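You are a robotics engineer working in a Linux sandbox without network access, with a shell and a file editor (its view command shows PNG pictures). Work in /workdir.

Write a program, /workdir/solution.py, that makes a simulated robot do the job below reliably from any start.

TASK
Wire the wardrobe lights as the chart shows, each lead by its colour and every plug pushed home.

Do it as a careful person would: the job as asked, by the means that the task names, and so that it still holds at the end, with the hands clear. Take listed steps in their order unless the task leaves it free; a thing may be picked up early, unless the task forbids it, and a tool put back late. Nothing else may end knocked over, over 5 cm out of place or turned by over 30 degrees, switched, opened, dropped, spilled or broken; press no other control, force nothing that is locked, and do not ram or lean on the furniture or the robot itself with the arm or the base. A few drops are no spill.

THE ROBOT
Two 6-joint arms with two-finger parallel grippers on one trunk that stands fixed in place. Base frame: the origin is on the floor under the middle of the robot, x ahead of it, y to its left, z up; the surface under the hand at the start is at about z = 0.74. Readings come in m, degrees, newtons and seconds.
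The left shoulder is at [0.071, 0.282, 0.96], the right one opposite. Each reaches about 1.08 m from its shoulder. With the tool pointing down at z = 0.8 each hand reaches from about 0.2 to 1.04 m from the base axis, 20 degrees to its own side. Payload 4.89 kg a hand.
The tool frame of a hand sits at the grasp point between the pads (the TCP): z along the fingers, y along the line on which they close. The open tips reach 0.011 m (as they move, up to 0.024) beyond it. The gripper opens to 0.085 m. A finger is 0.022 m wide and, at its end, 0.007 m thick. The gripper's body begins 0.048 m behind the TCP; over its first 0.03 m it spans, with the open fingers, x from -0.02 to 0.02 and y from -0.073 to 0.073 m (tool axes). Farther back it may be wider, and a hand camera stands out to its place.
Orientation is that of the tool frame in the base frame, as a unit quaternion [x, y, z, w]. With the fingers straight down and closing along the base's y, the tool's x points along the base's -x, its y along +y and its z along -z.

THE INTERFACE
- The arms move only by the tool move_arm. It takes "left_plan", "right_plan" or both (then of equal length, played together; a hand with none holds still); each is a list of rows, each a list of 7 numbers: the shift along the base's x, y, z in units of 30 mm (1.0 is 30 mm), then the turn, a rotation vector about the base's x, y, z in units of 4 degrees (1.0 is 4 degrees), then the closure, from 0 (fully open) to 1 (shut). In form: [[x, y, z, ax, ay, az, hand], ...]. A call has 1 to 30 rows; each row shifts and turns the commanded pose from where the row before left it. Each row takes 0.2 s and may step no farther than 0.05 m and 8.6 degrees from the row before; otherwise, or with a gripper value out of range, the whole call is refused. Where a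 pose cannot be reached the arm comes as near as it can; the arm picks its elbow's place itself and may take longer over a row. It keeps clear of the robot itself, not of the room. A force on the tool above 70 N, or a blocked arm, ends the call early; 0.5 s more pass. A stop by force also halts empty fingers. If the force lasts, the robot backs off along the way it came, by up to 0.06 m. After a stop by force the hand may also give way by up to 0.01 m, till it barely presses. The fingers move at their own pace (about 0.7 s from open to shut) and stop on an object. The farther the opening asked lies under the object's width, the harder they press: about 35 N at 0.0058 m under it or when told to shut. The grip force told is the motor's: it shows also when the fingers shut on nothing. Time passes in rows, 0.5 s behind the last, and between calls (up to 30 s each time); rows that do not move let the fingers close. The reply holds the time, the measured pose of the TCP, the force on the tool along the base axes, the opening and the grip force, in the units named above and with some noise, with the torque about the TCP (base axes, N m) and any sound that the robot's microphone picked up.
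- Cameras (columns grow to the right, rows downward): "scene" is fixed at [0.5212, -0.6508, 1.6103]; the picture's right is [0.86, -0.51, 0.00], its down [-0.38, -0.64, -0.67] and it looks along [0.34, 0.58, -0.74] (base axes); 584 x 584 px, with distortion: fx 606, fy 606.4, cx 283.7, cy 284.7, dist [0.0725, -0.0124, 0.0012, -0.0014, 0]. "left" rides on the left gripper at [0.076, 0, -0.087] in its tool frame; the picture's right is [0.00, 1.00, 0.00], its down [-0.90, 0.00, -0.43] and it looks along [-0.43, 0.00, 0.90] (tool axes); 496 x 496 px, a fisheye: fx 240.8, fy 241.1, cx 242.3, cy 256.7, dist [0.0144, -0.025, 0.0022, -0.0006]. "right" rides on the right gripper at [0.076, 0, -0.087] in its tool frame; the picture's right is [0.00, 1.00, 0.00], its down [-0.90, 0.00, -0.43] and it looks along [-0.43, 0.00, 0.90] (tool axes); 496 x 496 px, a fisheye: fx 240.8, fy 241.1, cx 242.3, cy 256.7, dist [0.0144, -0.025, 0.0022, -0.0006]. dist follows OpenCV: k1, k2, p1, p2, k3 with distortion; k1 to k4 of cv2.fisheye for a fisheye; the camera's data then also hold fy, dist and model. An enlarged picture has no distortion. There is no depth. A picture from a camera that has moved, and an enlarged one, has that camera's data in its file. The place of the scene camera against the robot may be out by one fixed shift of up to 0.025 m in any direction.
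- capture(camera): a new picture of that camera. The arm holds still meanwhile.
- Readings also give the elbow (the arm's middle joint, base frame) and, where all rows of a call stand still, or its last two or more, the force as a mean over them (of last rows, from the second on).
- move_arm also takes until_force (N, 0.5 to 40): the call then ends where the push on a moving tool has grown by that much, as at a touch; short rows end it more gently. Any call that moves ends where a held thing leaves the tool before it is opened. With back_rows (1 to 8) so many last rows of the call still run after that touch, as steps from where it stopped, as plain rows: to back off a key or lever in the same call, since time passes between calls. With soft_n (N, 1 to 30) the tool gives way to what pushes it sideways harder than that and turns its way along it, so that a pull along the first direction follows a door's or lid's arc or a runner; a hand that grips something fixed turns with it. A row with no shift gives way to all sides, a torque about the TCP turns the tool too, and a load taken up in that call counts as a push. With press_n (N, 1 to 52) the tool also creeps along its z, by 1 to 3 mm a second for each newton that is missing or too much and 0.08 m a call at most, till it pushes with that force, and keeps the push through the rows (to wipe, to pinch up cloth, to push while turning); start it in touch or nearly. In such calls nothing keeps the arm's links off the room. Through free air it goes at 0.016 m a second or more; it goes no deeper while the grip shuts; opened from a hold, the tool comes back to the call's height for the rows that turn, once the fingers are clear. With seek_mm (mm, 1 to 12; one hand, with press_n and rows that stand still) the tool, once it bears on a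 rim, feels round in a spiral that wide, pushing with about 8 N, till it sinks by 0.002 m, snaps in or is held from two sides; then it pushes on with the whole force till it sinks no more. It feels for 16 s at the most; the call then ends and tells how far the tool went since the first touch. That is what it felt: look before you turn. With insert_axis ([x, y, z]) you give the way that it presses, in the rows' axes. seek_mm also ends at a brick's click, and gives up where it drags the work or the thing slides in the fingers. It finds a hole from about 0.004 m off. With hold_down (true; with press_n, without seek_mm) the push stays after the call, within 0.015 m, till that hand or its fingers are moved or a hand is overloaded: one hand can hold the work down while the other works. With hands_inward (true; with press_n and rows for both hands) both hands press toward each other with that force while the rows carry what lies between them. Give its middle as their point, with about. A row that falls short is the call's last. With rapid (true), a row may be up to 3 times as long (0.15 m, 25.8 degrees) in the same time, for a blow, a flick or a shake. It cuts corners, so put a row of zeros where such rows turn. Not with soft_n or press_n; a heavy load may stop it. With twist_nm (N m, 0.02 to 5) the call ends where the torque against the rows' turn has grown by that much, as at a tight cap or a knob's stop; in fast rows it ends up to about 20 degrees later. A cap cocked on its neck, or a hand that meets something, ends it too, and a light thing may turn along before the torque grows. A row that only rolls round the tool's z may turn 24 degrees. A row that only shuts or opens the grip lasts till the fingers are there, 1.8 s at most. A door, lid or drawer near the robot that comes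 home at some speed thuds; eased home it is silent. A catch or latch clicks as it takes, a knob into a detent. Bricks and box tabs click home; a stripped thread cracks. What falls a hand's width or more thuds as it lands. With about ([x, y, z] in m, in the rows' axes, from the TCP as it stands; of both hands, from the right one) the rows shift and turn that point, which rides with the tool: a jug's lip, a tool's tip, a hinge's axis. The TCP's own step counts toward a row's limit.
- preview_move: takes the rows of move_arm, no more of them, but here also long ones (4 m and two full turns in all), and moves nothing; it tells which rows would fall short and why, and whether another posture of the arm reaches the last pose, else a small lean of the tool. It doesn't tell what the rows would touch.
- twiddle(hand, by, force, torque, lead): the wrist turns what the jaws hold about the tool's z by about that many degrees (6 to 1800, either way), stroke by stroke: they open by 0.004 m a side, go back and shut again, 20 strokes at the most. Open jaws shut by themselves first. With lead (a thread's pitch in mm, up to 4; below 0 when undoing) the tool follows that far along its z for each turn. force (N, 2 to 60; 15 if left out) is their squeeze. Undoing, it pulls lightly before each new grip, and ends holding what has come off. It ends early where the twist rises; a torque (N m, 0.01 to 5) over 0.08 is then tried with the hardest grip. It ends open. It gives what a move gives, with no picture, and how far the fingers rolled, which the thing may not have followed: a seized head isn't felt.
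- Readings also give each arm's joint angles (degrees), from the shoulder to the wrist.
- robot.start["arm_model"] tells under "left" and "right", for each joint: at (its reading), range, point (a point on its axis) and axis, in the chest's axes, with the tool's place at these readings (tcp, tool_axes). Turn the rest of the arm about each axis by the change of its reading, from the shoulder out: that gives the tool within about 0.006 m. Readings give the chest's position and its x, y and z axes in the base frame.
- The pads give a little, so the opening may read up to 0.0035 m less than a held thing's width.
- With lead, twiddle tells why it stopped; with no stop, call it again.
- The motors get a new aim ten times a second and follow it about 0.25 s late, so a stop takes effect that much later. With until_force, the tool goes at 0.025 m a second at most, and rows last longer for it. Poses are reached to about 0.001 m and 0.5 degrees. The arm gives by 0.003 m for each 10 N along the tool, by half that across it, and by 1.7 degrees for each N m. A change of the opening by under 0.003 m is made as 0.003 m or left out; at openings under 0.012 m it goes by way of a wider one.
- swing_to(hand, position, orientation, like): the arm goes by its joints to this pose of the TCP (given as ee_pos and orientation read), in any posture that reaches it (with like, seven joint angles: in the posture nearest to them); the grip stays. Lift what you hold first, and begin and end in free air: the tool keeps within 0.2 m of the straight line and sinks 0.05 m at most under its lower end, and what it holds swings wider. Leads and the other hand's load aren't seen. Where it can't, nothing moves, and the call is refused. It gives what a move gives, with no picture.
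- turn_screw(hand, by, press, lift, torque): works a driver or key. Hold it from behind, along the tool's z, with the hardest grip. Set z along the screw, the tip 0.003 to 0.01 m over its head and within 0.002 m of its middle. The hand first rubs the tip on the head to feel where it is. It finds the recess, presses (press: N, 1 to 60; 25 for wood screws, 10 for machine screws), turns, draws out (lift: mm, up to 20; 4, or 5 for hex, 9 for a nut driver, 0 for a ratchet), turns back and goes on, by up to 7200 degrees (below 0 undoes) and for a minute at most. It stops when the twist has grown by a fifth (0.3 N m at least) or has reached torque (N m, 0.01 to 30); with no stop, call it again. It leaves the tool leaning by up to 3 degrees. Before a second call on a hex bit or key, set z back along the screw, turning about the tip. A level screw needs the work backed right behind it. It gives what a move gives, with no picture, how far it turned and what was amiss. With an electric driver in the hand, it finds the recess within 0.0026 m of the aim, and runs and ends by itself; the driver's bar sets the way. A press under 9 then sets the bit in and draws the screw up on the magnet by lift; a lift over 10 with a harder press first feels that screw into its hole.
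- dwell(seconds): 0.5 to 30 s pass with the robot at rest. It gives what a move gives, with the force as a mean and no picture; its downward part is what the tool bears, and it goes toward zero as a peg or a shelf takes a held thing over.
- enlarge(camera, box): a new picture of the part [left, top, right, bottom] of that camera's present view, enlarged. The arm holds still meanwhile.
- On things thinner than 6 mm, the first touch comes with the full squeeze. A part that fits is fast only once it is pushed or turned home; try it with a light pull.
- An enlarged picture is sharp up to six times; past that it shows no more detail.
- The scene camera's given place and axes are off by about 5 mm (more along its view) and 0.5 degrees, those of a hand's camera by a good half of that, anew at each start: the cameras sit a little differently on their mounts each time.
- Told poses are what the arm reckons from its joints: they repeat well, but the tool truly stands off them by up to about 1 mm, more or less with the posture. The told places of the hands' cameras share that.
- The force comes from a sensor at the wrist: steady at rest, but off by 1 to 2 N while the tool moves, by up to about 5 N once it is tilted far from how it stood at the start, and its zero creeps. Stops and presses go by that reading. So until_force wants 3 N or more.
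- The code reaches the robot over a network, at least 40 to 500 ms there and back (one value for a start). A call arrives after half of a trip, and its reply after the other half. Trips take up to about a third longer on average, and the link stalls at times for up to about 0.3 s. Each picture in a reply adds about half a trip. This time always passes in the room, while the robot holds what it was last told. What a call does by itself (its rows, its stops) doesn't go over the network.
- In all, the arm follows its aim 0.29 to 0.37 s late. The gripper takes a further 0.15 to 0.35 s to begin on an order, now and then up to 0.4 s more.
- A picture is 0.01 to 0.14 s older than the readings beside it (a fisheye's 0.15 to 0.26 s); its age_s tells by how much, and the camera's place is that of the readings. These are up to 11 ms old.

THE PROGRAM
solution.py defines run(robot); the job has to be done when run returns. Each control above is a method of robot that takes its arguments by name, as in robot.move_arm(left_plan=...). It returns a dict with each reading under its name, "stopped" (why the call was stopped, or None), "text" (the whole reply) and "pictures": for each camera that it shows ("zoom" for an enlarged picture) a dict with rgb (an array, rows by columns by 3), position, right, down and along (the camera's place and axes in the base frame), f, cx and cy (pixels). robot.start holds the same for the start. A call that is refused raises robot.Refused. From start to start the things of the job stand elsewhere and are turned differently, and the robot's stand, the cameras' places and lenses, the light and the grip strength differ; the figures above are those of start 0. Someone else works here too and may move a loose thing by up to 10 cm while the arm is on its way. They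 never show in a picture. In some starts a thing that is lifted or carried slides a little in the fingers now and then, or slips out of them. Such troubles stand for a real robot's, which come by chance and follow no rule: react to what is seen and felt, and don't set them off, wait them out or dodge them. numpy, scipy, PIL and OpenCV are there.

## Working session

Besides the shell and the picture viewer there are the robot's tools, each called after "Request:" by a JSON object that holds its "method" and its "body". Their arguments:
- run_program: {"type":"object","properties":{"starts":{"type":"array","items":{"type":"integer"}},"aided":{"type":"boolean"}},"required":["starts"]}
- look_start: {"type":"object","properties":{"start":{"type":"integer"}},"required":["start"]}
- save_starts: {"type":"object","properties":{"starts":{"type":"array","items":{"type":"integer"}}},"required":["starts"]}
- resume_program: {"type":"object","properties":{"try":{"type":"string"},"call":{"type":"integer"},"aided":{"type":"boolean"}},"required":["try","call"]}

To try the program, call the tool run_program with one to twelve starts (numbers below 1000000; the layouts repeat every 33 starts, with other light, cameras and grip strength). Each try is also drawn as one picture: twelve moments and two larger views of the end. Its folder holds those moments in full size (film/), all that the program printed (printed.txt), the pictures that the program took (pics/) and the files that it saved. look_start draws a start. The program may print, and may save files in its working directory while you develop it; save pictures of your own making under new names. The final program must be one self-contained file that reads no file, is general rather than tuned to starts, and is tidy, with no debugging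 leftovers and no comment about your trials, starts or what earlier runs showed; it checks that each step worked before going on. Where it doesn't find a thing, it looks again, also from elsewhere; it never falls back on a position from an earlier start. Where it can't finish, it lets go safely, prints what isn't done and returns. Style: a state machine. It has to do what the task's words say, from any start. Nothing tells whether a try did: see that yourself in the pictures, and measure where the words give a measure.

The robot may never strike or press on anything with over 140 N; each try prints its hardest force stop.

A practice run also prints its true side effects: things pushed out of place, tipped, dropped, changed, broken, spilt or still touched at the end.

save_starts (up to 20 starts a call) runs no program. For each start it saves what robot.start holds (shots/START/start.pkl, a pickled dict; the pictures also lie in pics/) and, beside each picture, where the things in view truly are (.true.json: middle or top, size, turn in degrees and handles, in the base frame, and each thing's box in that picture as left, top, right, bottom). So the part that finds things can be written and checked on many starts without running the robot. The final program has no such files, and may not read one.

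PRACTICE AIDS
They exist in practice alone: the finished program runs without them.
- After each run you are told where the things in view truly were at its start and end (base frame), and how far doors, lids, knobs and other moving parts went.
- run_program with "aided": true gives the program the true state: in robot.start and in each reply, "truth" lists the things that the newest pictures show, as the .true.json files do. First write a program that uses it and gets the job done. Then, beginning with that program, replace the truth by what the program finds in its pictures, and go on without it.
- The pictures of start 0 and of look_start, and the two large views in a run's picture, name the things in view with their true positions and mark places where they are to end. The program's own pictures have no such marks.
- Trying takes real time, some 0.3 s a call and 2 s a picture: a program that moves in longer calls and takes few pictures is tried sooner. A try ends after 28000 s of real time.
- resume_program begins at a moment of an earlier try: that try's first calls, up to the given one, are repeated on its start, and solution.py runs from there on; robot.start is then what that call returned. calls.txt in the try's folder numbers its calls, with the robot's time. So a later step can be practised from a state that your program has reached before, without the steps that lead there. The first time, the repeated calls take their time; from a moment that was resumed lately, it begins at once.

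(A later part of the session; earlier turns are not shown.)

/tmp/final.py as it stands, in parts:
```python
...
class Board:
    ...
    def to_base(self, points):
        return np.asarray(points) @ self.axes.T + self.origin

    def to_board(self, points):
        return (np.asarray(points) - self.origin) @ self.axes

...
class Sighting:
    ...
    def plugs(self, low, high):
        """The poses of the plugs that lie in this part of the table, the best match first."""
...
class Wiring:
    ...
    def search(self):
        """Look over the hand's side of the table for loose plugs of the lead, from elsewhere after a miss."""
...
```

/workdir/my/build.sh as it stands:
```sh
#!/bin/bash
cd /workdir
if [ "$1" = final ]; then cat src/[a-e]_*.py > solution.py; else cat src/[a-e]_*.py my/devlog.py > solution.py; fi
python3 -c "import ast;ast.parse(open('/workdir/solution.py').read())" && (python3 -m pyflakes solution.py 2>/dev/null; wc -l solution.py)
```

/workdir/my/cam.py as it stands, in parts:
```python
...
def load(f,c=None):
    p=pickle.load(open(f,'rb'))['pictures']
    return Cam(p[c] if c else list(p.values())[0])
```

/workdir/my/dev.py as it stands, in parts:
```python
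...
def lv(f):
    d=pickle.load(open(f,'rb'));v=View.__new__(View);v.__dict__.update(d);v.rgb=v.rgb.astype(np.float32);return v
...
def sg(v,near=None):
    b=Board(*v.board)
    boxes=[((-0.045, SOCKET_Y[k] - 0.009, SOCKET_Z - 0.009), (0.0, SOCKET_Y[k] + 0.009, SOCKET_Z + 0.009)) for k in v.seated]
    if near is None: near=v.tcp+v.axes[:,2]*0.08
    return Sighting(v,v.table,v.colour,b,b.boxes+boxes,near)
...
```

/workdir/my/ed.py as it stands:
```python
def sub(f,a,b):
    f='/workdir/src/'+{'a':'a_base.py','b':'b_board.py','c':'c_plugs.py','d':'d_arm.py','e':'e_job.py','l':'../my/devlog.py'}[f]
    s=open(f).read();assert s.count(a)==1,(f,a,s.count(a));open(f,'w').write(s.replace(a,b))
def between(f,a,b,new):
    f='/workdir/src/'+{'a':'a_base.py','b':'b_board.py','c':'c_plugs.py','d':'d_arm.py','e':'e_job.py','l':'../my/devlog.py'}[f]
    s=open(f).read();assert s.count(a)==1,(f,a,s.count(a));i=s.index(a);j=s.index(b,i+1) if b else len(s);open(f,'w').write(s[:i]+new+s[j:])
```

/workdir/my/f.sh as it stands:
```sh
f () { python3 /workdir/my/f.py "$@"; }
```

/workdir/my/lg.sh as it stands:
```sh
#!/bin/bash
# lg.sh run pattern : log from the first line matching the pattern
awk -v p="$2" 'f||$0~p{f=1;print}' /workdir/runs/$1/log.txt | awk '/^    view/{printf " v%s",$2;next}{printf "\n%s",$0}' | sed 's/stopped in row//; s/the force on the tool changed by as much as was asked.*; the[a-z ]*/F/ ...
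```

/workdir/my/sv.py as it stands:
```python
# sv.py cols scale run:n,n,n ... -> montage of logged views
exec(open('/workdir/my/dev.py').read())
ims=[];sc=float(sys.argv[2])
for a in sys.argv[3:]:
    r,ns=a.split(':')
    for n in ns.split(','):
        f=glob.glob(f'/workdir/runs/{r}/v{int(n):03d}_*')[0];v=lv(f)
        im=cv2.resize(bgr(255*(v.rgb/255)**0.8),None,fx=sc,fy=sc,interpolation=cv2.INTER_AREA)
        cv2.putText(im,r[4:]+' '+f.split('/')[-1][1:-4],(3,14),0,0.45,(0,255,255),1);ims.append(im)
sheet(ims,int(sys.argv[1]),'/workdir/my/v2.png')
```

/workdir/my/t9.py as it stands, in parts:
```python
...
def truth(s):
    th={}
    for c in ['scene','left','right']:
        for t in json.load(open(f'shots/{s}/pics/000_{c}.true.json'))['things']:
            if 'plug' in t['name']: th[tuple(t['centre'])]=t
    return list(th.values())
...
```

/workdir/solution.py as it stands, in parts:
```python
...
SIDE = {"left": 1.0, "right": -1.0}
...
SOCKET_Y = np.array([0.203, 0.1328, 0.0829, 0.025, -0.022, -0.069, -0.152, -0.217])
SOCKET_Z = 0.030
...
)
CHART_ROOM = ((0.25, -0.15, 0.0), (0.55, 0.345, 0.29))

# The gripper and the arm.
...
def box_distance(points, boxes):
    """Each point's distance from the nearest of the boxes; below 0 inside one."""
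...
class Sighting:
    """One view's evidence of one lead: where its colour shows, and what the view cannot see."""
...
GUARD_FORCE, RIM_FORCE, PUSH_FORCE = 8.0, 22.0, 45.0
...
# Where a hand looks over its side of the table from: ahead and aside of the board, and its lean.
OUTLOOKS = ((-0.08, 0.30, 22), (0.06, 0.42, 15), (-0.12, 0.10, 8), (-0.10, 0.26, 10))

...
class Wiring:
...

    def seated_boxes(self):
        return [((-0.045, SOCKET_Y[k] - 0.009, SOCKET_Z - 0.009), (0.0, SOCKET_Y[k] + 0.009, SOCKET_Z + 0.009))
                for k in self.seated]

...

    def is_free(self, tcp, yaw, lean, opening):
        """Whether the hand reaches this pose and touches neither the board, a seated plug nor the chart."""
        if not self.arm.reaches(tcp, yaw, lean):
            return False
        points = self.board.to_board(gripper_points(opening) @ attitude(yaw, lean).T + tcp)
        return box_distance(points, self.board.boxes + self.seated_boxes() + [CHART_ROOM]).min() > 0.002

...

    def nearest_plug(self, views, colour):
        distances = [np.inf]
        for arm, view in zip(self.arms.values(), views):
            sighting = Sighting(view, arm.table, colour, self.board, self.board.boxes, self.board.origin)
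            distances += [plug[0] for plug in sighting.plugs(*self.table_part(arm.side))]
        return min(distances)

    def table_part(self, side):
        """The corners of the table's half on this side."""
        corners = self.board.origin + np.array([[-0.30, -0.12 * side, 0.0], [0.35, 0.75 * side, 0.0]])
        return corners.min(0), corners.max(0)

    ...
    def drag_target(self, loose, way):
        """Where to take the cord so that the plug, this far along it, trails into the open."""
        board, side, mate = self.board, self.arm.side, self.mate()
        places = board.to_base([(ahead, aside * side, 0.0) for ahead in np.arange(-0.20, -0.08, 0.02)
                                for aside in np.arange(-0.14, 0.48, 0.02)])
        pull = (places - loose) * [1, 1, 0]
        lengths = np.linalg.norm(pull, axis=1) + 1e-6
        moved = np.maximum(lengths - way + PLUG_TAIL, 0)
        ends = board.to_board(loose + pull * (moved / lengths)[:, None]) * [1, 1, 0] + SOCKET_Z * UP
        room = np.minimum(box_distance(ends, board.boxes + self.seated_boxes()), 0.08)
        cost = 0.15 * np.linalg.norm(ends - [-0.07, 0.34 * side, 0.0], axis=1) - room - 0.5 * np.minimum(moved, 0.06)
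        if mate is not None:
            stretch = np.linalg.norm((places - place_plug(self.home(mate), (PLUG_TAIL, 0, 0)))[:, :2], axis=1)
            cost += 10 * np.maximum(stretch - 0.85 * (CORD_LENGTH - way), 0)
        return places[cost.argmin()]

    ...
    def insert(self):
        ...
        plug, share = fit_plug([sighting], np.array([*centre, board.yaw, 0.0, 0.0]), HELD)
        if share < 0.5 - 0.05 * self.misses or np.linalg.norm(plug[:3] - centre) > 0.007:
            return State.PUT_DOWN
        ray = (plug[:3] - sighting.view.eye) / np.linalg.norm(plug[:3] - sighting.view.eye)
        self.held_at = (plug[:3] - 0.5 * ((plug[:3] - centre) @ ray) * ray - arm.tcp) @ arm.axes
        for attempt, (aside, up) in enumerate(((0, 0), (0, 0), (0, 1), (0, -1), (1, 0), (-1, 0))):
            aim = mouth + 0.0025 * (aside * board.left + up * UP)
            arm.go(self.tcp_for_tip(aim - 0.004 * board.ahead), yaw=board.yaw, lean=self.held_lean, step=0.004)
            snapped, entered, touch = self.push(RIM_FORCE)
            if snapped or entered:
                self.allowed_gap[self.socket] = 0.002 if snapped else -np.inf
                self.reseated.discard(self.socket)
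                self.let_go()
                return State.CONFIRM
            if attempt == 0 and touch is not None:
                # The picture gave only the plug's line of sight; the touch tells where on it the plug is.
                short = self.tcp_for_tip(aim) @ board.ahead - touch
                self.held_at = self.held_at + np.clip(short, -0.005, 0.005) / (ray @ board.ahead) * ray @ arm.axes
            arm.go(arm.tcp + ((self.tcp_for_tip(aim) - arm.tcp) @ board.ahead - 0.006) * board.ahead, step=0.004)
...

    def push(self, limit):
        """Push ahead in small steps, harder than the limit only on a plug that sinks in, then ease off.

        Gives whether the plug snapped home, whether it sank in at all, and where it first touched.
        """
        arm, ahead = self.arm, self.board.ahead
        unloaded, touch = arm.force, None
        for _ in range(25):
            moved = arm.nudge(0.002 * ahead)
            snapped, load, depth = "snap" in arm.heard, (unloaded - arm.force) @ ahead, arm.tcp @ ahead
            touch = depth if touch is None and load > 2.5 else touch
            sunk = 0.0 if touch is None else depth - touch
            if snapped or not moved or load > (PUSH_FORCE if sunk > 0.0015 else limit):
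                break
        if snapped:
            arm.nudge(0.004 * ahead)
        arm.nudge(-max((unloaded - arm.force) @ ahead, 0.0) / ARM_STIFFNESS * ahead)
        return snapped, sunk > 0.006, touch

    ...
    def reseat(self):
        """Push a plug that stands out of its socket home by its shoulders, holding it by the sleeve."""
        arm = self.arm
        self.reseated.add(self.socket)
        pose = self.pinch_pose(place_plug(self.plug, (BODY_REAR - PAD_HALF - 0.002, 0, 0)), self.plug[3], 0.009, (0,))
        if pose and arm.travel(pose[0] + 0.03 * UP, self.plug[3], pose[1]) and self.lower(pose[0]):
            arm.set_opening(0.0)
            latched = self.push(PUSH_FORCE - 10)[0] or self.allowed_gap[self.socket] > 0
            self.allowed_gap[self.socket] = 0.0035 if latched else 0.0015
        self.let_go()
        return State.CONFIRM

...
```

Request:
{"method": "run_program", "body": {"starts": [36,50,51,52,54,57,58,59,60,63,64,53], "aided": true}}

```text
start 36: the program ran to its end; ended at 604 s after 324 calls; force stops 0; side effects: none; picture: runs/015_start36/film.png
truly, at the start (base frame, m): red lead middle [0.977, 0.336, 0.743]; red plug middle [1.085, 0.411, 0.746], turned -88.0 degrees; red plug middle [1.089, 0.267, 0.746], turned -88.0 degrees; black lead middle [0.674, 0.35, 0.743]; black plug middle [0.8, 0.388, 0.746], turned -106.0 degrees; black plug middle [0.76, 0.249, 0.746], turned -106.0 degrees; yellow lead middle [0.674, -0.258, 0.743]; yellow plug middle [0.761, -0.159, 0.746], turned -75.0 degrees; yellow plug middle [0.799, -0.298, 0.746], turned -74.0 degrees; blue lead middle [0.878, -0.434, 0.743]; blue plug middle [0.957, -0.328, 0.746], turned -70.0 degrees; blue plug middle [1.007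, -0.463, 0.746], turned -70.0 degrees
truly, at the end (base frame, m): red lead middle [0.735, 0.167, 0.754]; red plug middle [0.846, 0.205, 0.77], turned -90.0 degrees; red plug middle [0.846, 0.135, 0.77], turned -90.0 degrees; black lead middle [0.736, 0.052, 0.754]; black plug middle [0.846, 0.085, 0.77], turned -90.0 degrees; black plug middle [0.846, 0.027, 0.77], turned -90.0 degrees; yellow lead middle [0.741, -0.117, 0.752]; yellow plug middle [0.846, -0.02, 0.77], turned -90.0 degrees; yellow plug middle [0.845, -0.215, 0.769], turned -90.0 degrees; blue lead middle [0.734, -0.106, 0.753]; blue plug middle [0.845, -0.067, 0.769], turned -90.0 degrees; blue plug middle [0.845, -0.15, 0.769], turned -90.0 degrees
All eight plugs are home.

start 50: the program ran to its end; ended at 995 s after 536 calls; force stops 0; side effects: none; picture: runs/015_start50/film.png
truly, at the start (base frame, m): red lead middle [0.773, 0.432, 0.743]; red plug middle [0.848, 0.541, 0.746], turned -68.0 degrees; red plug middle [0.903, 0.407, 0.746], turned -68.0 degrees; black lead middle [0.572, 0.423, 0.743]; black plug middle [0.696, 0.465, 0.747], turned -104.0 degrees; black plug middle [0.661, 0.326, 0.746], turned -104.0 degrees; yellow lead middle [0.551, -0.259, 0.743]; yellow plug middle [0.679, -0.231, 0.746], turned -111.0 degrees; yellow plug middle [0.628, -0.366, 0.746], turned -111.0 degrees; blue lead middle [0.97, -0.254, 0.745]; blue plug middle [1.086, -0.166, 0.746], turned -94.0 degrees; blue plug middle [1.065, -0.301, 0.746], turned -91.0 degrees
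truly, at the end (base frame, m): red lead middle [0.585, 0.217, 0.754]; red plug middle [0.696, 0.255, 0.77], turned -90.0 degrees; red plug middle [0.696, 0.185, 0.77], turned -90.0 degrees; black lead middle [0.585, 0.102, 0.754]; black plug middle [0.696, 0.135, 0.77], turned -90.0 degrees; black plug middle [0.696, 0.077, 0.77], turned -90.0 degrees; yellow lead middle [0.591, -0.067, 0.753]; yellow plug middle [0.696, 0.03, 0.77], turned -90.0 degrees; yellow plug middle [0.696, -0.165, 0.77], turned -90.0 degrees; blue lead middle [0.97, -0.254, 0.745]; blue plug middle [1.086, -0.166, 0.746], turned -94.0 degrees; blue plug middle [1.065, -0.301, 0.746], turned -91.0 degrees
Not done: no plug is home in sockets [6, 7], counted from the left.

start 51: the program ran to its end; ended at 621 s after 323 calls; force stops 0; side effects: none; picture: runs/015_start51/film.png
truly, at the start (base frame, m): red lead middle [0.815, 0.437, 0.743]; red plug middle [0.904, 0.535, 0.746], turned -75.0 degrees; red plug middle [0.941, 0.396, 0.746], turned -75.0 degrees; black lead middle [0.561, 0.366, 0.742]; black plug middle [0.67, 0.438, 0.746], turned -90.0 degrees; black plug middle [0.671, 0.294, 0.746], turned -90.0 degrees; yellow lead middle [0.618, -0.261, 0.743]; yellow plug middle [0.735, -0.199, 0.746], turned -95.0 degrees; yellow plug middle [0.722, -0.343, 0.746], turned -95.0 degrees; blue lead middle [0.864, -0.34, 0.743]; blue plug middle [0.919, -0.221, 0.746], turned -58.0 degrees; blue plug middle [0.996, -0.342, 0.746], turned -58.0 degrees
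truly, at the end (base frame, m): red lead middle [0.635, 0.267, 0.754]; red plug middle [0.746, 0.305, 0.77], turned -90.0 degrees; red plug middle [0.746, 0.235, 0.77], turned -90.0 degrees; black lead middle [0.636, 0.152, 0.754]; black plug middle [0.746, 0.185, 0.77], turned -90.0 degrees; black plug middle [0.746, 0.127, 0.77], turned -90.0 degrees; yellow lead middle [0.641, -0.017, 0.753]; yellow plug middle [0.746, 0.08, 0.77], turned -90.0 degrees; yellow plug middle [0.746, -0.115, 0.77], turned -90.0 degrees; blue lead middle [0.635, -0.006, 0.755]; blue plug middle [0.746, 0.033, 0.77], turned -90.0 degrees; blue plug middle [0.746, -0.05, 0.77], turned -90.0 degrees
All eight plugs are home.

start 52: the program ran to its end; ended at 616 s after 324 calls; force stops 0; side effects: none; picture: runs/015_start52/film.png
truly, at the start (base frame, m): red lead middle [0.789, 0.385, 0.743]; red plug middle [0.902, 0.453, 0.746], turned -92.0 degrees; red plug middle [0.896, 0.309, 0.746], turned -92.0 degrees; black lead middle [0.515, 0.361, 0.742]; black plug middle [0.577, 0.478, 0.746], turned -61.0 degrees; black plug middle [0.647, 0.352, 0.746], turned -61.0 degrees; yellow lead middle [0.524, -0.157, 0.743]; yellow plug middle [0.65, -0.118, 0.746], turned -106.0 degrees; yellow plug middle [0.61, -0.256, 0.746], turned -106.0 degrees; blue lead middle [0.917, -0.335, 0.743]; blue plug middle [0.979, -0.218, 0.746], turned -61.0 degrees; blue plug middle [1.049, -0.344, 0.746], turned -61.0 degrees
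truly, at the end (base frame, m): red lead middle [0.585, 0.217, 0.754]; red plug middle [0.696, 0.255, 0.77], turned -90.0 degrees; red plug middle [0.696, 0.185, 0.77], turned -90.0 degrees; black lead middle [0.586, 0.101, 0.754]; black plug middle [0.696, 0.135, 0.77], turned -90.0 degrees; black plug middle [0.696, 0.077, 0.77], turned -90.0 degrees; yellow lead middle [0.591, -0.067, 0.753]; yellow plug middle [0.696, 0.03, 0.77], turned -90.0 degrees; yellow plug middle [0.696, -0.165, 0.77], turned -90.0 degrees; blue lead middle [0.591, -0.048, 0.758]; blue plug middle [0.695, -0.017, 0.769], turned 91.0 degrees; blue plug middle [0.695, -0.1, 0.771], turned 90.0 degrees
All eight plugs are home.

start 54: the program ran to its end; ended at 642 s after 320 calls; force stops 0; side effects: none; picture: runs/015_start54/film.png
truly, at the start (base frame, m): red lead middle [0.943, 0.464, 0.743]; red plug middle [0.983, 0.589, 0.746], turned -51.0 degrees; red plug middle [1.074, 0.477, 0.746], turned -51.0 degrees; black lead middle [0.644, 0.45, 0.742]; black plug middle [0.731, 0.548, 0.746], turned -75.0 degrees; black plug middle [0.769, 0.409, 0.746], turned -75.0 degrees; yellow lead middle [0.669, -0.303, 0.743]; yellow plug middle [0.741, -0.192, 0.746], turned -66.0 degrees; yellow plug middle [0.799, -0.324, 0.746], turned -66.0 degrees; blue lead middle [0.923, -0.28, 0.743]; blue plug middle [1.053, -0.259, 0.746], turned -114.0 degrees; blue plug middle [0.995, -0.391, 0.746], turned -114.0 degrees
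truly, at the end (base frame, m): red lead middle [0.735, 0.267, 0.754]; red plug middle [0.846, 0.305, 0.77], turned -90.0 degrees; red plug middle [0.846, 0.235, 0.77], turned -90.0 degrees; black lead middle [0.736, 0.152, 0.754]; black plug middle [0.846, 0.185, 0.77], turned -90.0 degrees; black plug middle [0.846, 0.127, 0.77], turned -90.0 degrees; yellow lead middle [0.741, -0.017, 0.753]; yellow plug middle [0.845, 0.08, 0.769], turned -90.0 degrees; yellow plug middle [0.846, -0.115, 0.77], turned -90.0 degrees; blue lead middle [0.735, -0.006, 0.754]; blue plug middle [0.846, 0.033, 0.77], turned -90.0 degrees; blue plug middle [0.846, -0.05, 0.77], turned -90.0 degrees
All eight plugs are home.

start 57: the program ran to its end; ended at 640 s after 321 calls; force stops 0; side effects: none; picture: runs/015_start57/film.png
truly, at the start (base frame, m): red lead middle [0.994, 0.25, 0.747]; red plug middle [1.031, 0.289, 0.746], turned -49.0 degrees; red plug middle [1.112, 0.325, 0.746], turned -3.0 degrees; black lead middle [0.713, 0.362, 0.743]; black plug middle [0.842, 0.388, 0.746], turned -112.0 degrees; black plug middle [0.788, 0.254, 0.746], turned -112.0 degrees; yellow lead middle [0.685, -0.298, 0.743]; yellow plug middle [0.816, -0.311, 0.746], turned -129.0 degrees; yellow plug middle [0.726, -0.423, 0.746], turned -128.0 degrees; blue lead middle [0.959, -0.432, 0.743]; blue plug middle [1.053, -0.341, 0.746], turned -79.0 degrees; blue plug middle [1.081, -0.482, 0.746], turned -79.0 degrees
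truly, at the end (base frame, m): red lead middle [0.762, 0.166, 0.758]; red plug middle [0.846, 0.155, 0.77], turned -90.0 degrees; red plug middle [0.846, 0.085, 0.77], turned -90.0 degrees; black lead middle [0.736, 0.002, 0.754]; black plug middle [0.846, 0.035, 0.77], turned -90.0 degrees; black plug middle [0.846, -0.023, 0.77], turned -90.0 degrees; yellow lead middle [0.741, -0.167, 0.753]; yellow plug middle [0.846, -0.07, 0.77], turned -90.0 degrees; yellow plug middle [0.846, -0.265, 0.77], turned -90.0 degrees; blue lead middle [0.735, -0.156, 0.755]; blue plug middle [0.846, -0.117, 0.77], turned -90.0 degrees; blue plug middle [0.846, -0.2, 0.77], turned -90.0 degrees
All eight plugs are home.

start 58: the program ran to its end; ended at 597 s after 320 calls; force stops 0; side effects: none; picture: runs/015_start58/film.png
truly, at the start (base frame, m): red lead middle [0.851, 0.361, 0.743]; red plug middle [0.981, 0.381, 0.746], turned -114.0 degrees; red plug middle [0.922, 0.25, 0.746], turned -114.0 degrees; black lead middle [0.59, 0.196, 0.743]; black plug middle [0.708, 0.255, 0.746], turned -96.0 degrees; black plug middle [0.692, 0.112, 0.746], turned -96.0 degrees; yellow lead middle [0.555, -0.293, 0.742]; yellow plug middle [0.685, -0.271, 0.746], turned -113.0 degrees; yellow plug middle [0.628, -0.403, 0.746], turned -113.0 degrees; blue lead middle [0.922, -0.463, 0.743]; blue plug middle [1.006, -0.361, 0.746], turned -72.0 degrees; blue plug middle [1.049, -0.498, 0.746], turned -72.0 degrees
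truly, at the end (base frame, m): red lead middle [0.635, 0.117, 0.754]; red plug middle [0.746, 0.155, 0.77], turned -90.0 degrees; red plug middle [0.746, 0.085, 0.77], turned -90.0 degrees; black lead middle [0.636, 0.002, 0.754]; black plug middle [0.746, 0.035, 0.77], turned -90.0 degrees; black plug middle [0.746, -0.023, 0.77], turned -90.0 degrees; yellow lead middle [0.641, -0.167, 0.753]; yellow plug middle [0.746, -0.07, 0.77], turned -90.0 degrees; yellow plug middle [0.746, -0.265, 0.77], turned -90.0 degrees; blue lead middle [0.635, -0.156, 0.755]; blue plug middle [0.746, -0.117, 0.77], turned -90.0 degrees; blue plug middle [0.746, -0.2, 0.77], turned -90.0 degrees
All eight plugs are home.

start 59: the program ran to its end; ended at 713 s after 324 calls; force stops 0; side effects: none; picture: runs/015_start59/film.png
truly, at the start (base frame, m): red lead middle [0.904, 0.479, 0.743]; red plug middle [1.022, 0.538, 0.746], turned -96.0 degrees; red plug middle [1.006, 0.395, 0.746], turned -96.0 degrees; black lead middle [0.652, 0.463, 0.742]; black plug middle [0.778, 0.5, 0.746], turned -107.0 degrees; black plug middle [0.736, 0.362, 0.746], turned -107.0 degrees; yellow lead middle [0.633, -0.254, 0.74]; yellow plug middle [0.745, -0.184, 0.746], turned -91.0 degrees; yellow plug middle [0.742, -0.328, 0.746], turned -91.0 degrees; blue lead middle [0.866, -0.301, 0.743]; blue plug middle [0.994, -0.268, 0.746], turned -109.0 degrees; blue plug middle [0.947, -0.405, 0.746], turned -109.0 degrees
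truly, at the end (base frame, m): red lead middle [0.735, 0.217, 0.754]; red plug middle [0.846, 0.255, 0.77], turned -90.0 degrees; red plug middle [0.846, 0.185, 0.77], turned -90.0 degrees; black lead middle [0.736, 0.102, 0.754]; black plug middle [0.846, 0.135, 0.77], turned -90.0 degrees; black plug middle [0.846, 0.077, 0.77], turned -90.0 degrees; yellow lead middle [0.741, -0.067, 0.753]; yellow plug middle [0.846, 0.03, 0.77], turned -90.0 degrees; yellow plug middle [0.846, -0.165, 0.77], turned -90.0 degrees; blue lead middle [0.735, -0.056, 0.755]; blue plug middle [0.846, -0.017, 0.77], turned -90.0 degrees; blue plug middle [0.846, -0.1, 0.77], turned -90.0 degrees
All eight plugs are home.

start 60: the program ran to its end; ended at 737 s after 351 calls; force stops 0; side effects: none; picture: runs/015_start60/film.png
truly, at the start (base frame, m): red lead middle [0.822, 0.401, 0.743]; red plug middle [0.938, 0.463, 0.746], turned -95.0 degrees; red plug middle [0.926, 0.32, 0.746], turned -95.0 degrees; black lead middle [0.474, 0.305, 0.739]; black plug middle [0.571, 0.394, 0.746], turned -81.0 degrees; black plug middle [0.595, 0.252, 0.746], turned -81.0 degrees; yellow lead middle [0.618, -0.393, 0.743]; yellow plug middle [0.683, -0.278, 0.746], turned -63.0 degrees; yellow plug middle [0.75, -0.406, 0.746], turned -63.0 degrees; blue lead middle [0.872, -0.261, 0.743]; blue plug middle [1.009, -0.246, 0.746], turned -121.0 degrees; blue plug middle [0.935, -0.369, 0.746], turned -121.0 degrees
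truly, at the end (base frame, m): red lead middle [0.585, 0.218, 0.754]; red plug middle [0.696, 0.255, 0.77], turned -91.0 degrees; red plug middle [0.696, 0.185, 0.77], turned -90.0 degrees; black lead middle [0.585, 0.103, 0.754]; black plug middle [0.696, 0.135, 0.77], turned -91.0 degrees; black plug middle [0.696, 0.077, 0.77], turned -90.0 degrees; yellow lead middle [0.591, -0.067, 0.753]; yellow plug middle [0.696, 0.03, 0.77], turned -90.0 degrees; yellow plug middle [0.696, -0.165, 0.77], turned -91.0 degrees; blue lead middle [0.585, -0.067, 0.755]; blue plug middle [0.696, -0.017, 0.77], turned -91.0 degrees; blue plug middle [0.696, -0.1, 0.77], turned -91.0 degrees
All eight plugs are home.

start 63: the program ran to its end; ended at 652 s after 339 calls; force stops 0; side effects: none; picture: runs/015_start63/film.png
truly, at the start (base frame, m): red lead middle [0.716, 0.574, 0.743]; red plug middle [0.848, 0.574, 0.746], turned -123.0 degrees; red plug middle [0.769, 0.453, 0.746], turned -123.0 degrees; black lead middle [0.587, 0.548, 0.744]; black plug middle [0.717, 0.563, 0.747], turned -116.0 degrees; black plug middle [0.655, 0.433, 0.746], turned -117.0 degrees; yellow lead middle [0.564, -0.2, 0.743]; yellow plug middle [0.61, -0.076, 0.746], turned -53.0 degrees; yellow plug middle [0.695, -0.192, 0.746], turned -53.0 degrees; blue lead middle [0.702, -0.306, 0.743]; blue plug middle [0.813, -0.235, 0.746], turned -90.0 degrees; blue plug middle [0.812, -0.379, 0.746], turned -90.0 degrees
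truly, at the end (base frame, m): red lead middle [0.585, 0.267, 0.754]; red plug middle [0.696, 0.305, 0.77], turned -90.0 degrees; red plug middle [0.696, 0.235, 0.77], turned -90.0 degrees; black lead middle [0.585, 0.158, 0.755]; black plug middle [0.695, 0.185, 0.771], turned -90.0 degrees; black plug middle [0.696, 0.127, 0.77], turned -90.0 degrees; yellow lead middle [0.594, -0.02, 0.753]; yellow plug middle [0.696, 0.08, 0.77], turned -90.0 degrees; yellow plug middle [0.696, -0.115, 0.77], turned -90.0 degrees; blue lead middle [0.585, -0.006, 0.755]; blue plug middle [0.696, 0.033, 0.77], turned -90.0 degrees; blue plug middle [0.696, -0.05, 0.77], turned -90.0 degrees
All eight plugs are home.

start 64: the program ran to its end; ended at 656 s after 324 calls; force stops 0; side effects: none; picture: runs/015_start64/film.png
truly, at the start (base frame, m): red lead middle [0.897, 0.399, 0.743]; red plug middle [1.019, 0.448, 0.746], turned -101.0 degrees; red plug middle [0.991, 0.306, 0.746], turned -101.0 degrees; black lead middle [0.642, 0.389, 0.743]; black plug middle [0.769, 0.423, 0.746], turned -108.0 degrees; black plug middle [0.725, 0.286, 0.746], turned -108.0 degrees; yellow lead middle [0.642, -0.357, 0.743]; yellow plug middle [0.77, -0.328, 0.746], turned -110.0 degrees; yellow plug middle [0.721, -0.463, 0.746], turned -110.0 degrees; blue lead middle [0.909, -0.433, 0.743]; blue plug middle [0.978, -0.32, 0.746], turned -64.0 degrees; blue plug middle [1.04, -0.45, 0.746], turned -64.0 degrees
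truly, at the end (base frame, m): red lead middle [0.685, 0.117, 0.754]; red plug middle [0.796, 0.155, 0.77], turned -90.0 degrees; red plug middle [0.796, 0.085, 0.77], turned -90.0 degrees; black lead middle [0.685, 0.002, 0.753]; black plug middle [0.795, 0.035, 0.769], turned -90.0 degrees; black plug middle [0.796, -0.023, 0.77], turned -90.0 degrees; yellow lead middle [0.691, -0.167, 0.753]; yellow plug middle [0.796, -0.07, 0.77], turned -90.0 degrees; yellow plug middle [0.796, -0.265, 0.77], turned -90.0 degrees; blue lead middle [0.685, -0.157, 0.754]; blue plug middle [0.795, -0.117, 0.769], turned -90.0 degrees; blue plug middle [0.796, -0.2, 0.77], turned -90.0 degrees
All eight plugs are home.

start 53: the program ran to its end; ended at 734 s after 373 calls; force stops 0; side effects: none; picture: runs/015_start53/film.png
truly, at the start (base frame, m): red lead middle [0.813, 0.479, 0.743]; red plug middle [0.889, 0.557, 0.746], turned -76.0 degrees; red plug middle [0.925, 0.417, 0.746], turned -76.0 degrees; black lead middle [0.66, 0.481, 0.743]; black plug middle [0.775, 0.546, 0.747], turned -94.0 degrees; black plug middle [0.766, 0.402, 0.746], turned -94.0 degrees; yellow lead middle [0.803, -0.32, 0.743]; yellow plug middle [0.844, -0.194, 0.746], turned -52.0 degrees; yellow plug middle [0.933, -0.307, 0.746], turned -53.0 degrees; blue lead middle [0.872, -0.298, 0.744]; blue plug middle [0.932, -0.18, 0.746], turned -61.0 degrees; blue plug middle [1.003, -0.305, 0.746], turned -58.0 degrees
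truly, at the end (base frame, m): red lead middle [0.7, 0.281, 0.755]; red plug middle [0.796, 0.305, 0.77], turned -90.0 degrees; red plug middle [0.796, 0.235, 0.77], turned -90.0 degrees; black lead middle [0.685, 0.152, 0.754]; black plug middle [0.796, 0.185, 0.77], turned -90.0 degrees; black plug middle [0.796, 0.127, 0.769], turned -90.0 degrees; yellow lead middle [0.691, -0.018, 0.752]; yellow plug middle [0.796, 0.08, 0.77], turned -90.0 degrees; yellow plug middle [0.795, -0.115, 0.769], turned -90.0 degrees; blue lead middle [0.763, 0.04, 0.753]; blue plug middle [0.796, -0.05, 0.77], turned -90.0 degrees; blue plug middle [0.796, 0.033, 0.77], turned -90.0 degrees
All eight plugs are home.
```

```bash
cd /workdir && . my/f.sh && f '015_*' | grep -v "|bring_f v[0-9]* pinch \[[^]]*\] 0.00[23][0-9]* \[[^]]*\]$" | cut -c1-200 | awk '/^==/{n=0} n++<12'
```

```text
== 015_start36 rea 1105 clock 603.6
  clean 8
== 015_start50 rea 1357 clock 995.3
  sea red s0 try2 t=406 v42 [[-37 ,407,40 ]] |inspect v43 |grasp v44 v45 |carry |insert v46 PF PT! |confirm v47
  clean 37
== 015_start51 rea 1182 clock 620.6
  clean 8
== 015_start52 rea 1173 clock 616.4
  clean 8
== 015_start53 rea 1358 clock 734.4
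  sea blue s5 try1 t=478 v50 [[29,-268 ,-40 ],[33,-360 ,-20 ]] |inspect v51
  sea blue s5 try2 t=484 v52 [[29,-268 ,-40 ],[35,-360 ,-20 ]] |inspect v53 |fetch v54 pinch [176. 65.] 0.0027 [-118. -228 25]
  sea blue s5 try3 t=520 v55 [[-122,-337,30 ],[-68,-399,60 ]] |inspect v56 |fetch v57 pinch [28. 28] 0.0036 [-170. -363 25]
  sea blue s5 try4 t=550 v58 [[-60,-406 ,110 ],[-84,-409,70 ]] |inspect v59 |fetch v60 pinch [ 28. 110] 0.0032 [ -41 -449 25]
  clean 8
== 015_start54 rea 1178 clock 642.0
  clean 8
== 015_start57 rea 1213 clock 639.7
  clean 8
== 015_start58 rea 1124 clock 597.4
  clean 8
== 015_start59 rea 1187 clock 713.0
  clean 8
== 015_start60 rea 1304 clock 736.8
  sea red s0 try2 t=416 v42 [[-28 ,397,40 ]] |inspect v43 |grasp v44 v45 |carry |insert v46 PT! |confirm v47 |reseat PT |confirm v48
  clean 7
== 015_start63 rea 1186 clock 652.0
  sea yellow s7 try2 t=94 v16 [[-18,-278,-40 ]] |inspect v17 |fetch v18 pinch [ 28. 324] 0.0029 [ -65 -246 26]
  clean 8
== 015_start64 rea 1199 clock 655.7
  clean 8
```

View /workdir/runs/015_start50/film.png

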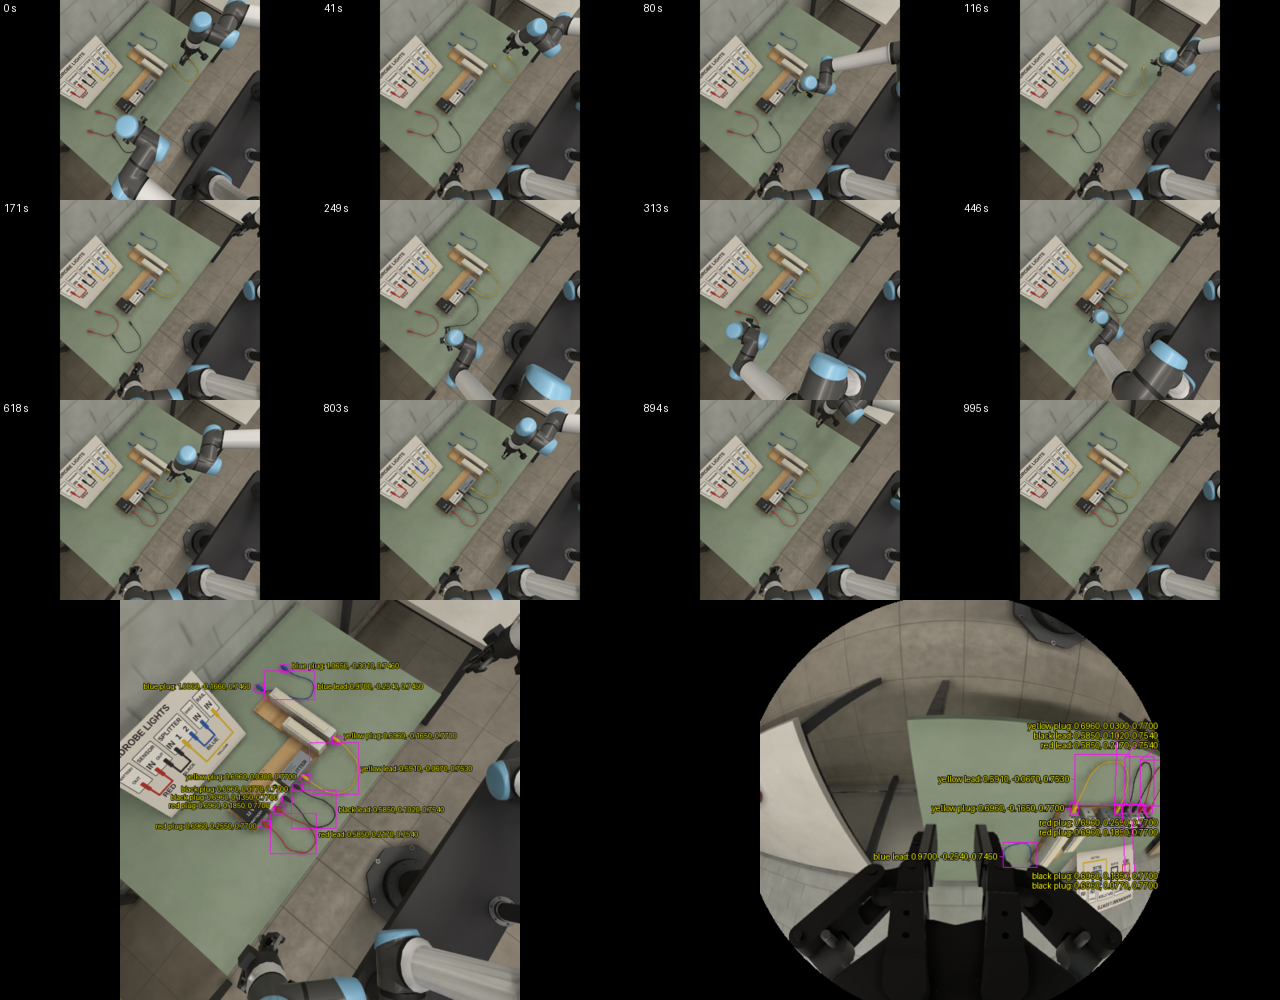

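```bash
cd /workdir && my/lg.sh 015_start50 "search blue" 6 150; cat > my/t23.py <<'E'
exec(open('/workdir/my/dev.py').read())
import json
for f in sorted(glob.glob('runs/015_start50/v0[45]*_search.pkl'))[-9:]:
    v=lv(f);b=Board(*v.board);s=sg(v,b.to_base([0,-0.3,0]))
    if v.colour!='blue' or v.hand!='right': continue
    out=[[(b.to_board(p[:3])[:2]*1000).round().tolist()+[p[3]] for p in s.plugs(b.origin+[-0.3,-0.75,0],b.origin+[far,0.12,0])] for far in(0.35,0.55)]
    print(f[-16:],b.to_board(v.tcp).round(2),out)
# farthest plugs over all layouts
R=[]
for k in range(33):
    th={}
    for g in glob.glob(f'shots/{k}/pics/*.true.json'):
        j=json.load(open(g));j=j['things'] if isinstance(j,dict) else j
        for t in j: th[t['name'],tuple(np.round(t.get('centre',t.get('middle',[0,0,0])),2))]=t
    R.append((k,th))
print([(n,c) for n,c in R[17][1]][:14])
E
python3 my/t23.py; python3 my/sv.py 3 0.8 015_start50:48,49,50
```

```text
search blue s5 try1 t=488 call=235 v48 v49 v50 v51
 spotted []
search blue s6 try2 t=503 call=244 v52 v53 v54 v55
 spotted []
search blue s5 try3 t=518 call=253 v56 v57 v58 v59
/v051_search.pkl [-0.1  -0.26  0.28] [[], []]
/v056_search.pkl [-0.12 -0.1   0.28] [[], []]
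/v057_search.pkl [-0.1  -0.26  0.28] [[], []]
/v058_search.pkl [-0.08 -0.3   0.28] [[], []]
/v059_search.pkl [ 0.06 -0.42  0.28] [[], [[375.0, -219.0, np.float64(0.0)]]]
[('red lead', (np.float64(0.77), np.float64(0.43), np.float64(0.74))), ('red plug', (np.float64(0.85), np.float64(0.54), np.float64(0.75))), ('red plug', (np.float64(0.9), np.float64(0.41), np.float64(0.75))), ('black lead', (np.float64(0.57), np.float64(0.42), np.float64(0.74))), ('black plug', (np.float64(0.7), np.float64(0.46), np.float64(0.75))), ('black plug', (np.float64(0.66), np.float64(0.33), np.float64(0.75))), ('yellow lead', (np.float64(0.55), np.float64(-0.26), np.float64(0.74))), ('yellow plug', (np.float64(0.68), np.float64(-0.23), np.float64(0.75))), ('yellow plug', (np.float64(0.63), np.float64(-0.37), np.float64(0.75))), ('blue lead', (np.float64(0.97), np.float64(-0.25), np.float64(0.74))), ('blue plug', (np.float64(1.09), np.float64(-0.17), np.float64(0.75))), ('blue plug', (np.float64(1.06), np.float64(-0.3), np.float64(0.75)))]
```

View /workdir/my/v2.png

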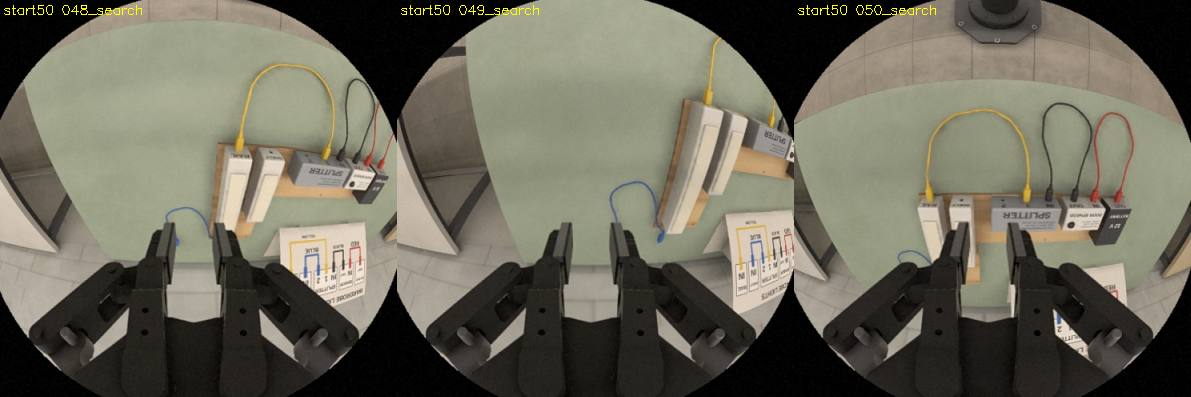

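```bash
cd /workdir && python3 - <<'E'
import json,glob,numpy as np,re
R=[]
for k in range(33):
    th={}
    for g in glob.glob(f'shots/{k}/pics/*.true.json'):
        j=json.load(open(g));j=j['things'] if isinstance(j,dict) else j
        for t in j: th[t['name'],tuple(np.round(t.get('centre',t.get('middle',[0,0,0])),3))]=t
    o=None
    for d in sorted(glob.glob('runs/01[0-9]_start*')):
        if int(d.split('start')[1])%33==k:
            m=re.search(r'board \[\s*(\S+)\s+(\S+)',open(d+'/log.txt').read())
            if m: o=np.array([float(m[1]),float(m[2])])/1000
    if o is None: print('no',k);continue
    P=np.array([np.array(c[:2])-o for n,c in th if 'plug' in n])
    R.append((k,o[0].round(2),P[:,0].min().round(2),P[:,0].max().round(2),P[:,1].min().round(2),P[:,1].max().round(2)))
R=np.array(R);print(R[:,2:].min(0),R[:,2:].max(0));print(R[R[:,3]>0.26])
E
my/lg.sh 015_start60 "insert red s0" 12 220; my/lg.sh 015_start53 "search blue s5 try4" 40 170 | grep -v "fit\|mouth\|AFTER\| w "
```

```text
[-0.15  0.1  -0.51  0.34] [-0.04  0.38 -0.4   0.53]
[[ 1.    0.76 -0.13  0.29 -0.47  0.4 ]
 [ 2.    0.71 -0.14  0.31 -0.41  0.35]
 [ 4.    0.76 -0.14  0.34 -0.42  0.43]
 [ 5.    0.76 -0.05  0.32 -0.44  0.44]
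 [17.    0.71 -0.08  0.38 -0.42  0.49]
 [19.    0.71 -0.13  0.34 -0.4   0.43]
 [25.    0.76 -0.13  0.29 -0.45  0.43]
 [27.    0.71 -0.14  0.3  -0.46  0.41]
 [29.    0.71 -0.12  0.36 -0.4   0.5 ]]

insert red s0 try2 t=457 call=212 v46
 INHAND true-est [-1.1 0.5 1.2] 0.0 90
 mouth [-0. -0.4 0.3]
 fit 1 [-36. 202. 31.2] [-0.9 0. 0. ] 0.77 err [ 1.1 -1.2 -0.1] -1 tilt 90
 AFTER true-est [-1.4 1.2 0.3]
 push True -1.4:1 0.1:2 0.9:5 1.2:9 3.1:11 4.1:14 6.3:13 7.8:14! 8.1:27 8.0:-2 [ 1.9 -1.3 -0.5]
confirm red s0 try2 t=478 call=226 v47
 fit 1 [-16.5 203.1 30. ] [-1.1 0. -1.5] 0.87 err [ 0.7 -0.4 -1.2] -0 tilt 90
reseat red s0 try3 t=480 call=228
 push True -13.7:7 -13.7:12 -13.7:20 -13.6:23 -12.3:26 -10.4:26 -9.4:28 -8.2:32 -7.3:34 -6.4:37 -4.5:38 -2.9:38 -1.0:38 0.9:38 2.8:38 4.9:38 6.6:38 9.3:38 9.6:44 10.0:49 10.0:-7 [ 7. -2.6 -2.8]
confirm red s0 try3 t=527 call=255 v48

search blue s5 try4 t=550 call=277 v58
 spotted [array([ -60.3, -406. , 110. ]), array([ -84.3, -409.9, 70. ])]
inspect blue s5 try4 t=553 call=279 v59
fetch blue s5 try4 t=556 call=281 v60
 pinch [ 28. 110.5] 0.0032 [ -41.2 -449.7 25.4]
search blue s5 try5 t=586 call=292 v61
 spotted [array([-104.3, -347.9, -90. ]), array([-108.3, -399.9, -160. ])]
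inspect blue s5 try5 t=590 call=294 v62
grasp blue s5 try5 t=592 call=296 v63 v64
carry blue s5 try5 t=608 call=304
insert blue s5 try5 t=628 call=307 v65
 INHAND true-est [ 1.5 -0.4 -0. ] 0.0 90
 push True -2.4:0 -0.4:2 0.6:4 1.4:9 2.9:11 3.3:15 4.1:18 4.6:22 8.8:18! 8.9:29 8.8:-4 [ 4.4 3.8 -1.3]
confirm blue s5 try5 t=649 call=322 v66
search blue s6 try6 t=651 call=324 v67
 spotted [array([-114.2, -297.9, -120. ])]
inspect blue s6 try6 t=654 call=326 v68
grasp blue s6 try6 t=657 call=328 v69 v70
carry blue s6 try6 t=673 call=336
insert blue s6 try6 t=688 call=339 v71
 INHAND true-est [1.3 0.3 1. ] 0.0 90
 push True -2.7:-0 -0.7:-0 1.0:2 2.5:4 3.6:6 4.6:8 6.6:8 8.8:8! 8.9:20 9.0:0 [-0.3 0.4 -0.4]
confirm blue s6 try6 t=708 call=353 v72
```

```bash
cd /workdir && cat > /tmp/e3.py <<'E'
exec(open('my/ed.py').read())
sub('e','OUTLOOKS = ((-0.08, 0.30, 22), (0.06, 0.42, 15), (-0.12, 0.10, 8), (-0.10, 0.26, 10))',
        'OUTLOOKS = ((-0.08, 0.30, 22), (0.06, 0.42, 15), (-0.12, 0.10, 8), (-0.10, 0.26, 10), (0.16, 0.38, 35))')
sub('e','[0.35, 0.75 * side, 0.0]','[0.50, 0.75 * side, 0.0]')
sub('a','CHART_ROOM = ((0.25, -0.15, 0.0), (0.55, 0.345, 0.29))','CHART_ROOM = ((0.25, -0.15, 0.0), (0.55, 0.345, 0.29))\nCHART_DRAWING = ((0.25, -0.15, 0.05), (0.55, 0.345, 0.24))')
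between('e','    def seated_boxes(self):','    def is_free(','''    def obstacles(self):
        """Boxes round the board's parts and the seated plugs, in the board's frame."""
        plugs = [((-0.045, y - 0.009, SOCKET_Z - 0.009), (0.0, y + 0.009, SOCKET_Z + 0.009))
                 for y in SOCKET_Y[sorted(self.seated)]]
        return self.board.boxes + plugs

    def sight(self, view, near):
        return Sighting(view, self.arm.table, self.colour, self.board, self.obstacles() + [CHART_DRAWING], near)

''')
sub('e','self.board.boxes + self.seated_boxes() + [CHART_ROOM]','self.obstacles() + [CHART_ROOM]')
sub('e','box_distance(ends, board.boxes + self.seated_boxes())','box_distance(ends, self.obstacles())')
between('e','    def nearest_plug(','    def table_part(','''    def nearest_plug(self, views, colour):
        """How far ahead of the robot the nearest plug of this colour lies."""
        distances, covers = [np.inf], self.obstacles() + [CHART_DRAWING]
        for arm, view in zip(self.arms.values(), views):
            sighting = Sighting(view, arm.table, colour, self.board, covers, self.board.origin)
            distances += [plug[0] for plug in sighting.plugs(*self.table_part(arm.side))]
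        return min(distances)

''')
sub('e','self.push(RIM_FORCE)','self.push(RIM_FORCE, 0.04)')
sub('e','self.push(PUSH_FORCE - 10)[0]','self.push(PUSH_FORCE - 10, 0.02)[0]')
sub('e','def push(self, limit):','def push(self, limit, stroke):')
sub('e','        for _ in range(25):\n','        for _ in range(round(stroke / 0.002)):\n')
sub('e','= 0.002 if snapped else -np.inf','= 0.003 if snapped else -np.inf')
sub('e','= 0.0035 if latched else 0.0015','= 0.004 if latched else 0.0015')
E
python3 /tmp/e3.py && my/build.sh && grep -n seated_boxes solution.py; cat > my/t24.py <<'E'
# old vs new search area on logged overviews: what is spotted, against the truth
exec(open('/workdir/my/dev.py').read())
from multiprocessing import Pool
def one(f):
    v=lv(f)
    if not v.truth: return None
    b=Board(*v.board);s=sg(v,b.to_base([0,0.3*SIDE[v.hand],0]));side=SIDE[v.hand]
    def part(far):
        c=b.origin+np.array([[-0.3,-0.12*side,0],[far,0.75*side,0]]);return c.min(0),c.max(0)
    n=1 if any(v.colour==c for c in np.array('red red black black yellow blue blue yellow'.split())[sorted(v.seated)]) else 2
    old=s.plugs(*part(0.35))[:n];s.covers=s.covers+[CHART_DRAWING];new=s.plugs(*part(0.5))[:n]
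    th=v.truth['things'] if isinstance(v.truth,dict) else v.truth
    T=np.array([t['centre'] for t in th if 'plug' in t['name'] and t['name'].startswith(v.colour)]+[[9,9,9]])
    ok=lambda P:[bool(np.linalg.norm(T-p[:3],axis=1).min()<0.02) for p in P]
    if ok(old)!=ok(new) or not all(ok(new)): return f[5:-11],v.colour,ok(old),ok(new),[b.to_board(p[:3])[:2].round(2).tolist() for p in new]
    return 0
if __name__=='__main__':
    F=[f for f in sorted(glob.glob('runs/01[145]_*/v*_search.pkl')) if not('start50' in f and int(f[-14:-11])>60)]
    R=Pool(os.cpu_count()).map(one,F);print(len(R))
    for r in R:
        if r: print(r)
E
python3 my/t24.py
```

```text
1456 solution.py
405
('011_start29/v061', 'blue', [], [True], [[0.36, -0.28]])
('011_start29/v062', 'blue', [True], [True, True], [[0.36, -0.28], [0.29, -0.4]])
('014_start29/v049', 'blue', [], [True], [[0.36, -0.28]])
('014_start29/v050', 'blue', [True], [True, True], [[0.29, -0.4], [0.36, -0.28]])
('015_start50/v049', 'blue', [], [True], [[0.37, -0.22]])
('015_start50/v059', 'blue', [], [True], [[0.37, -0.22]])
```

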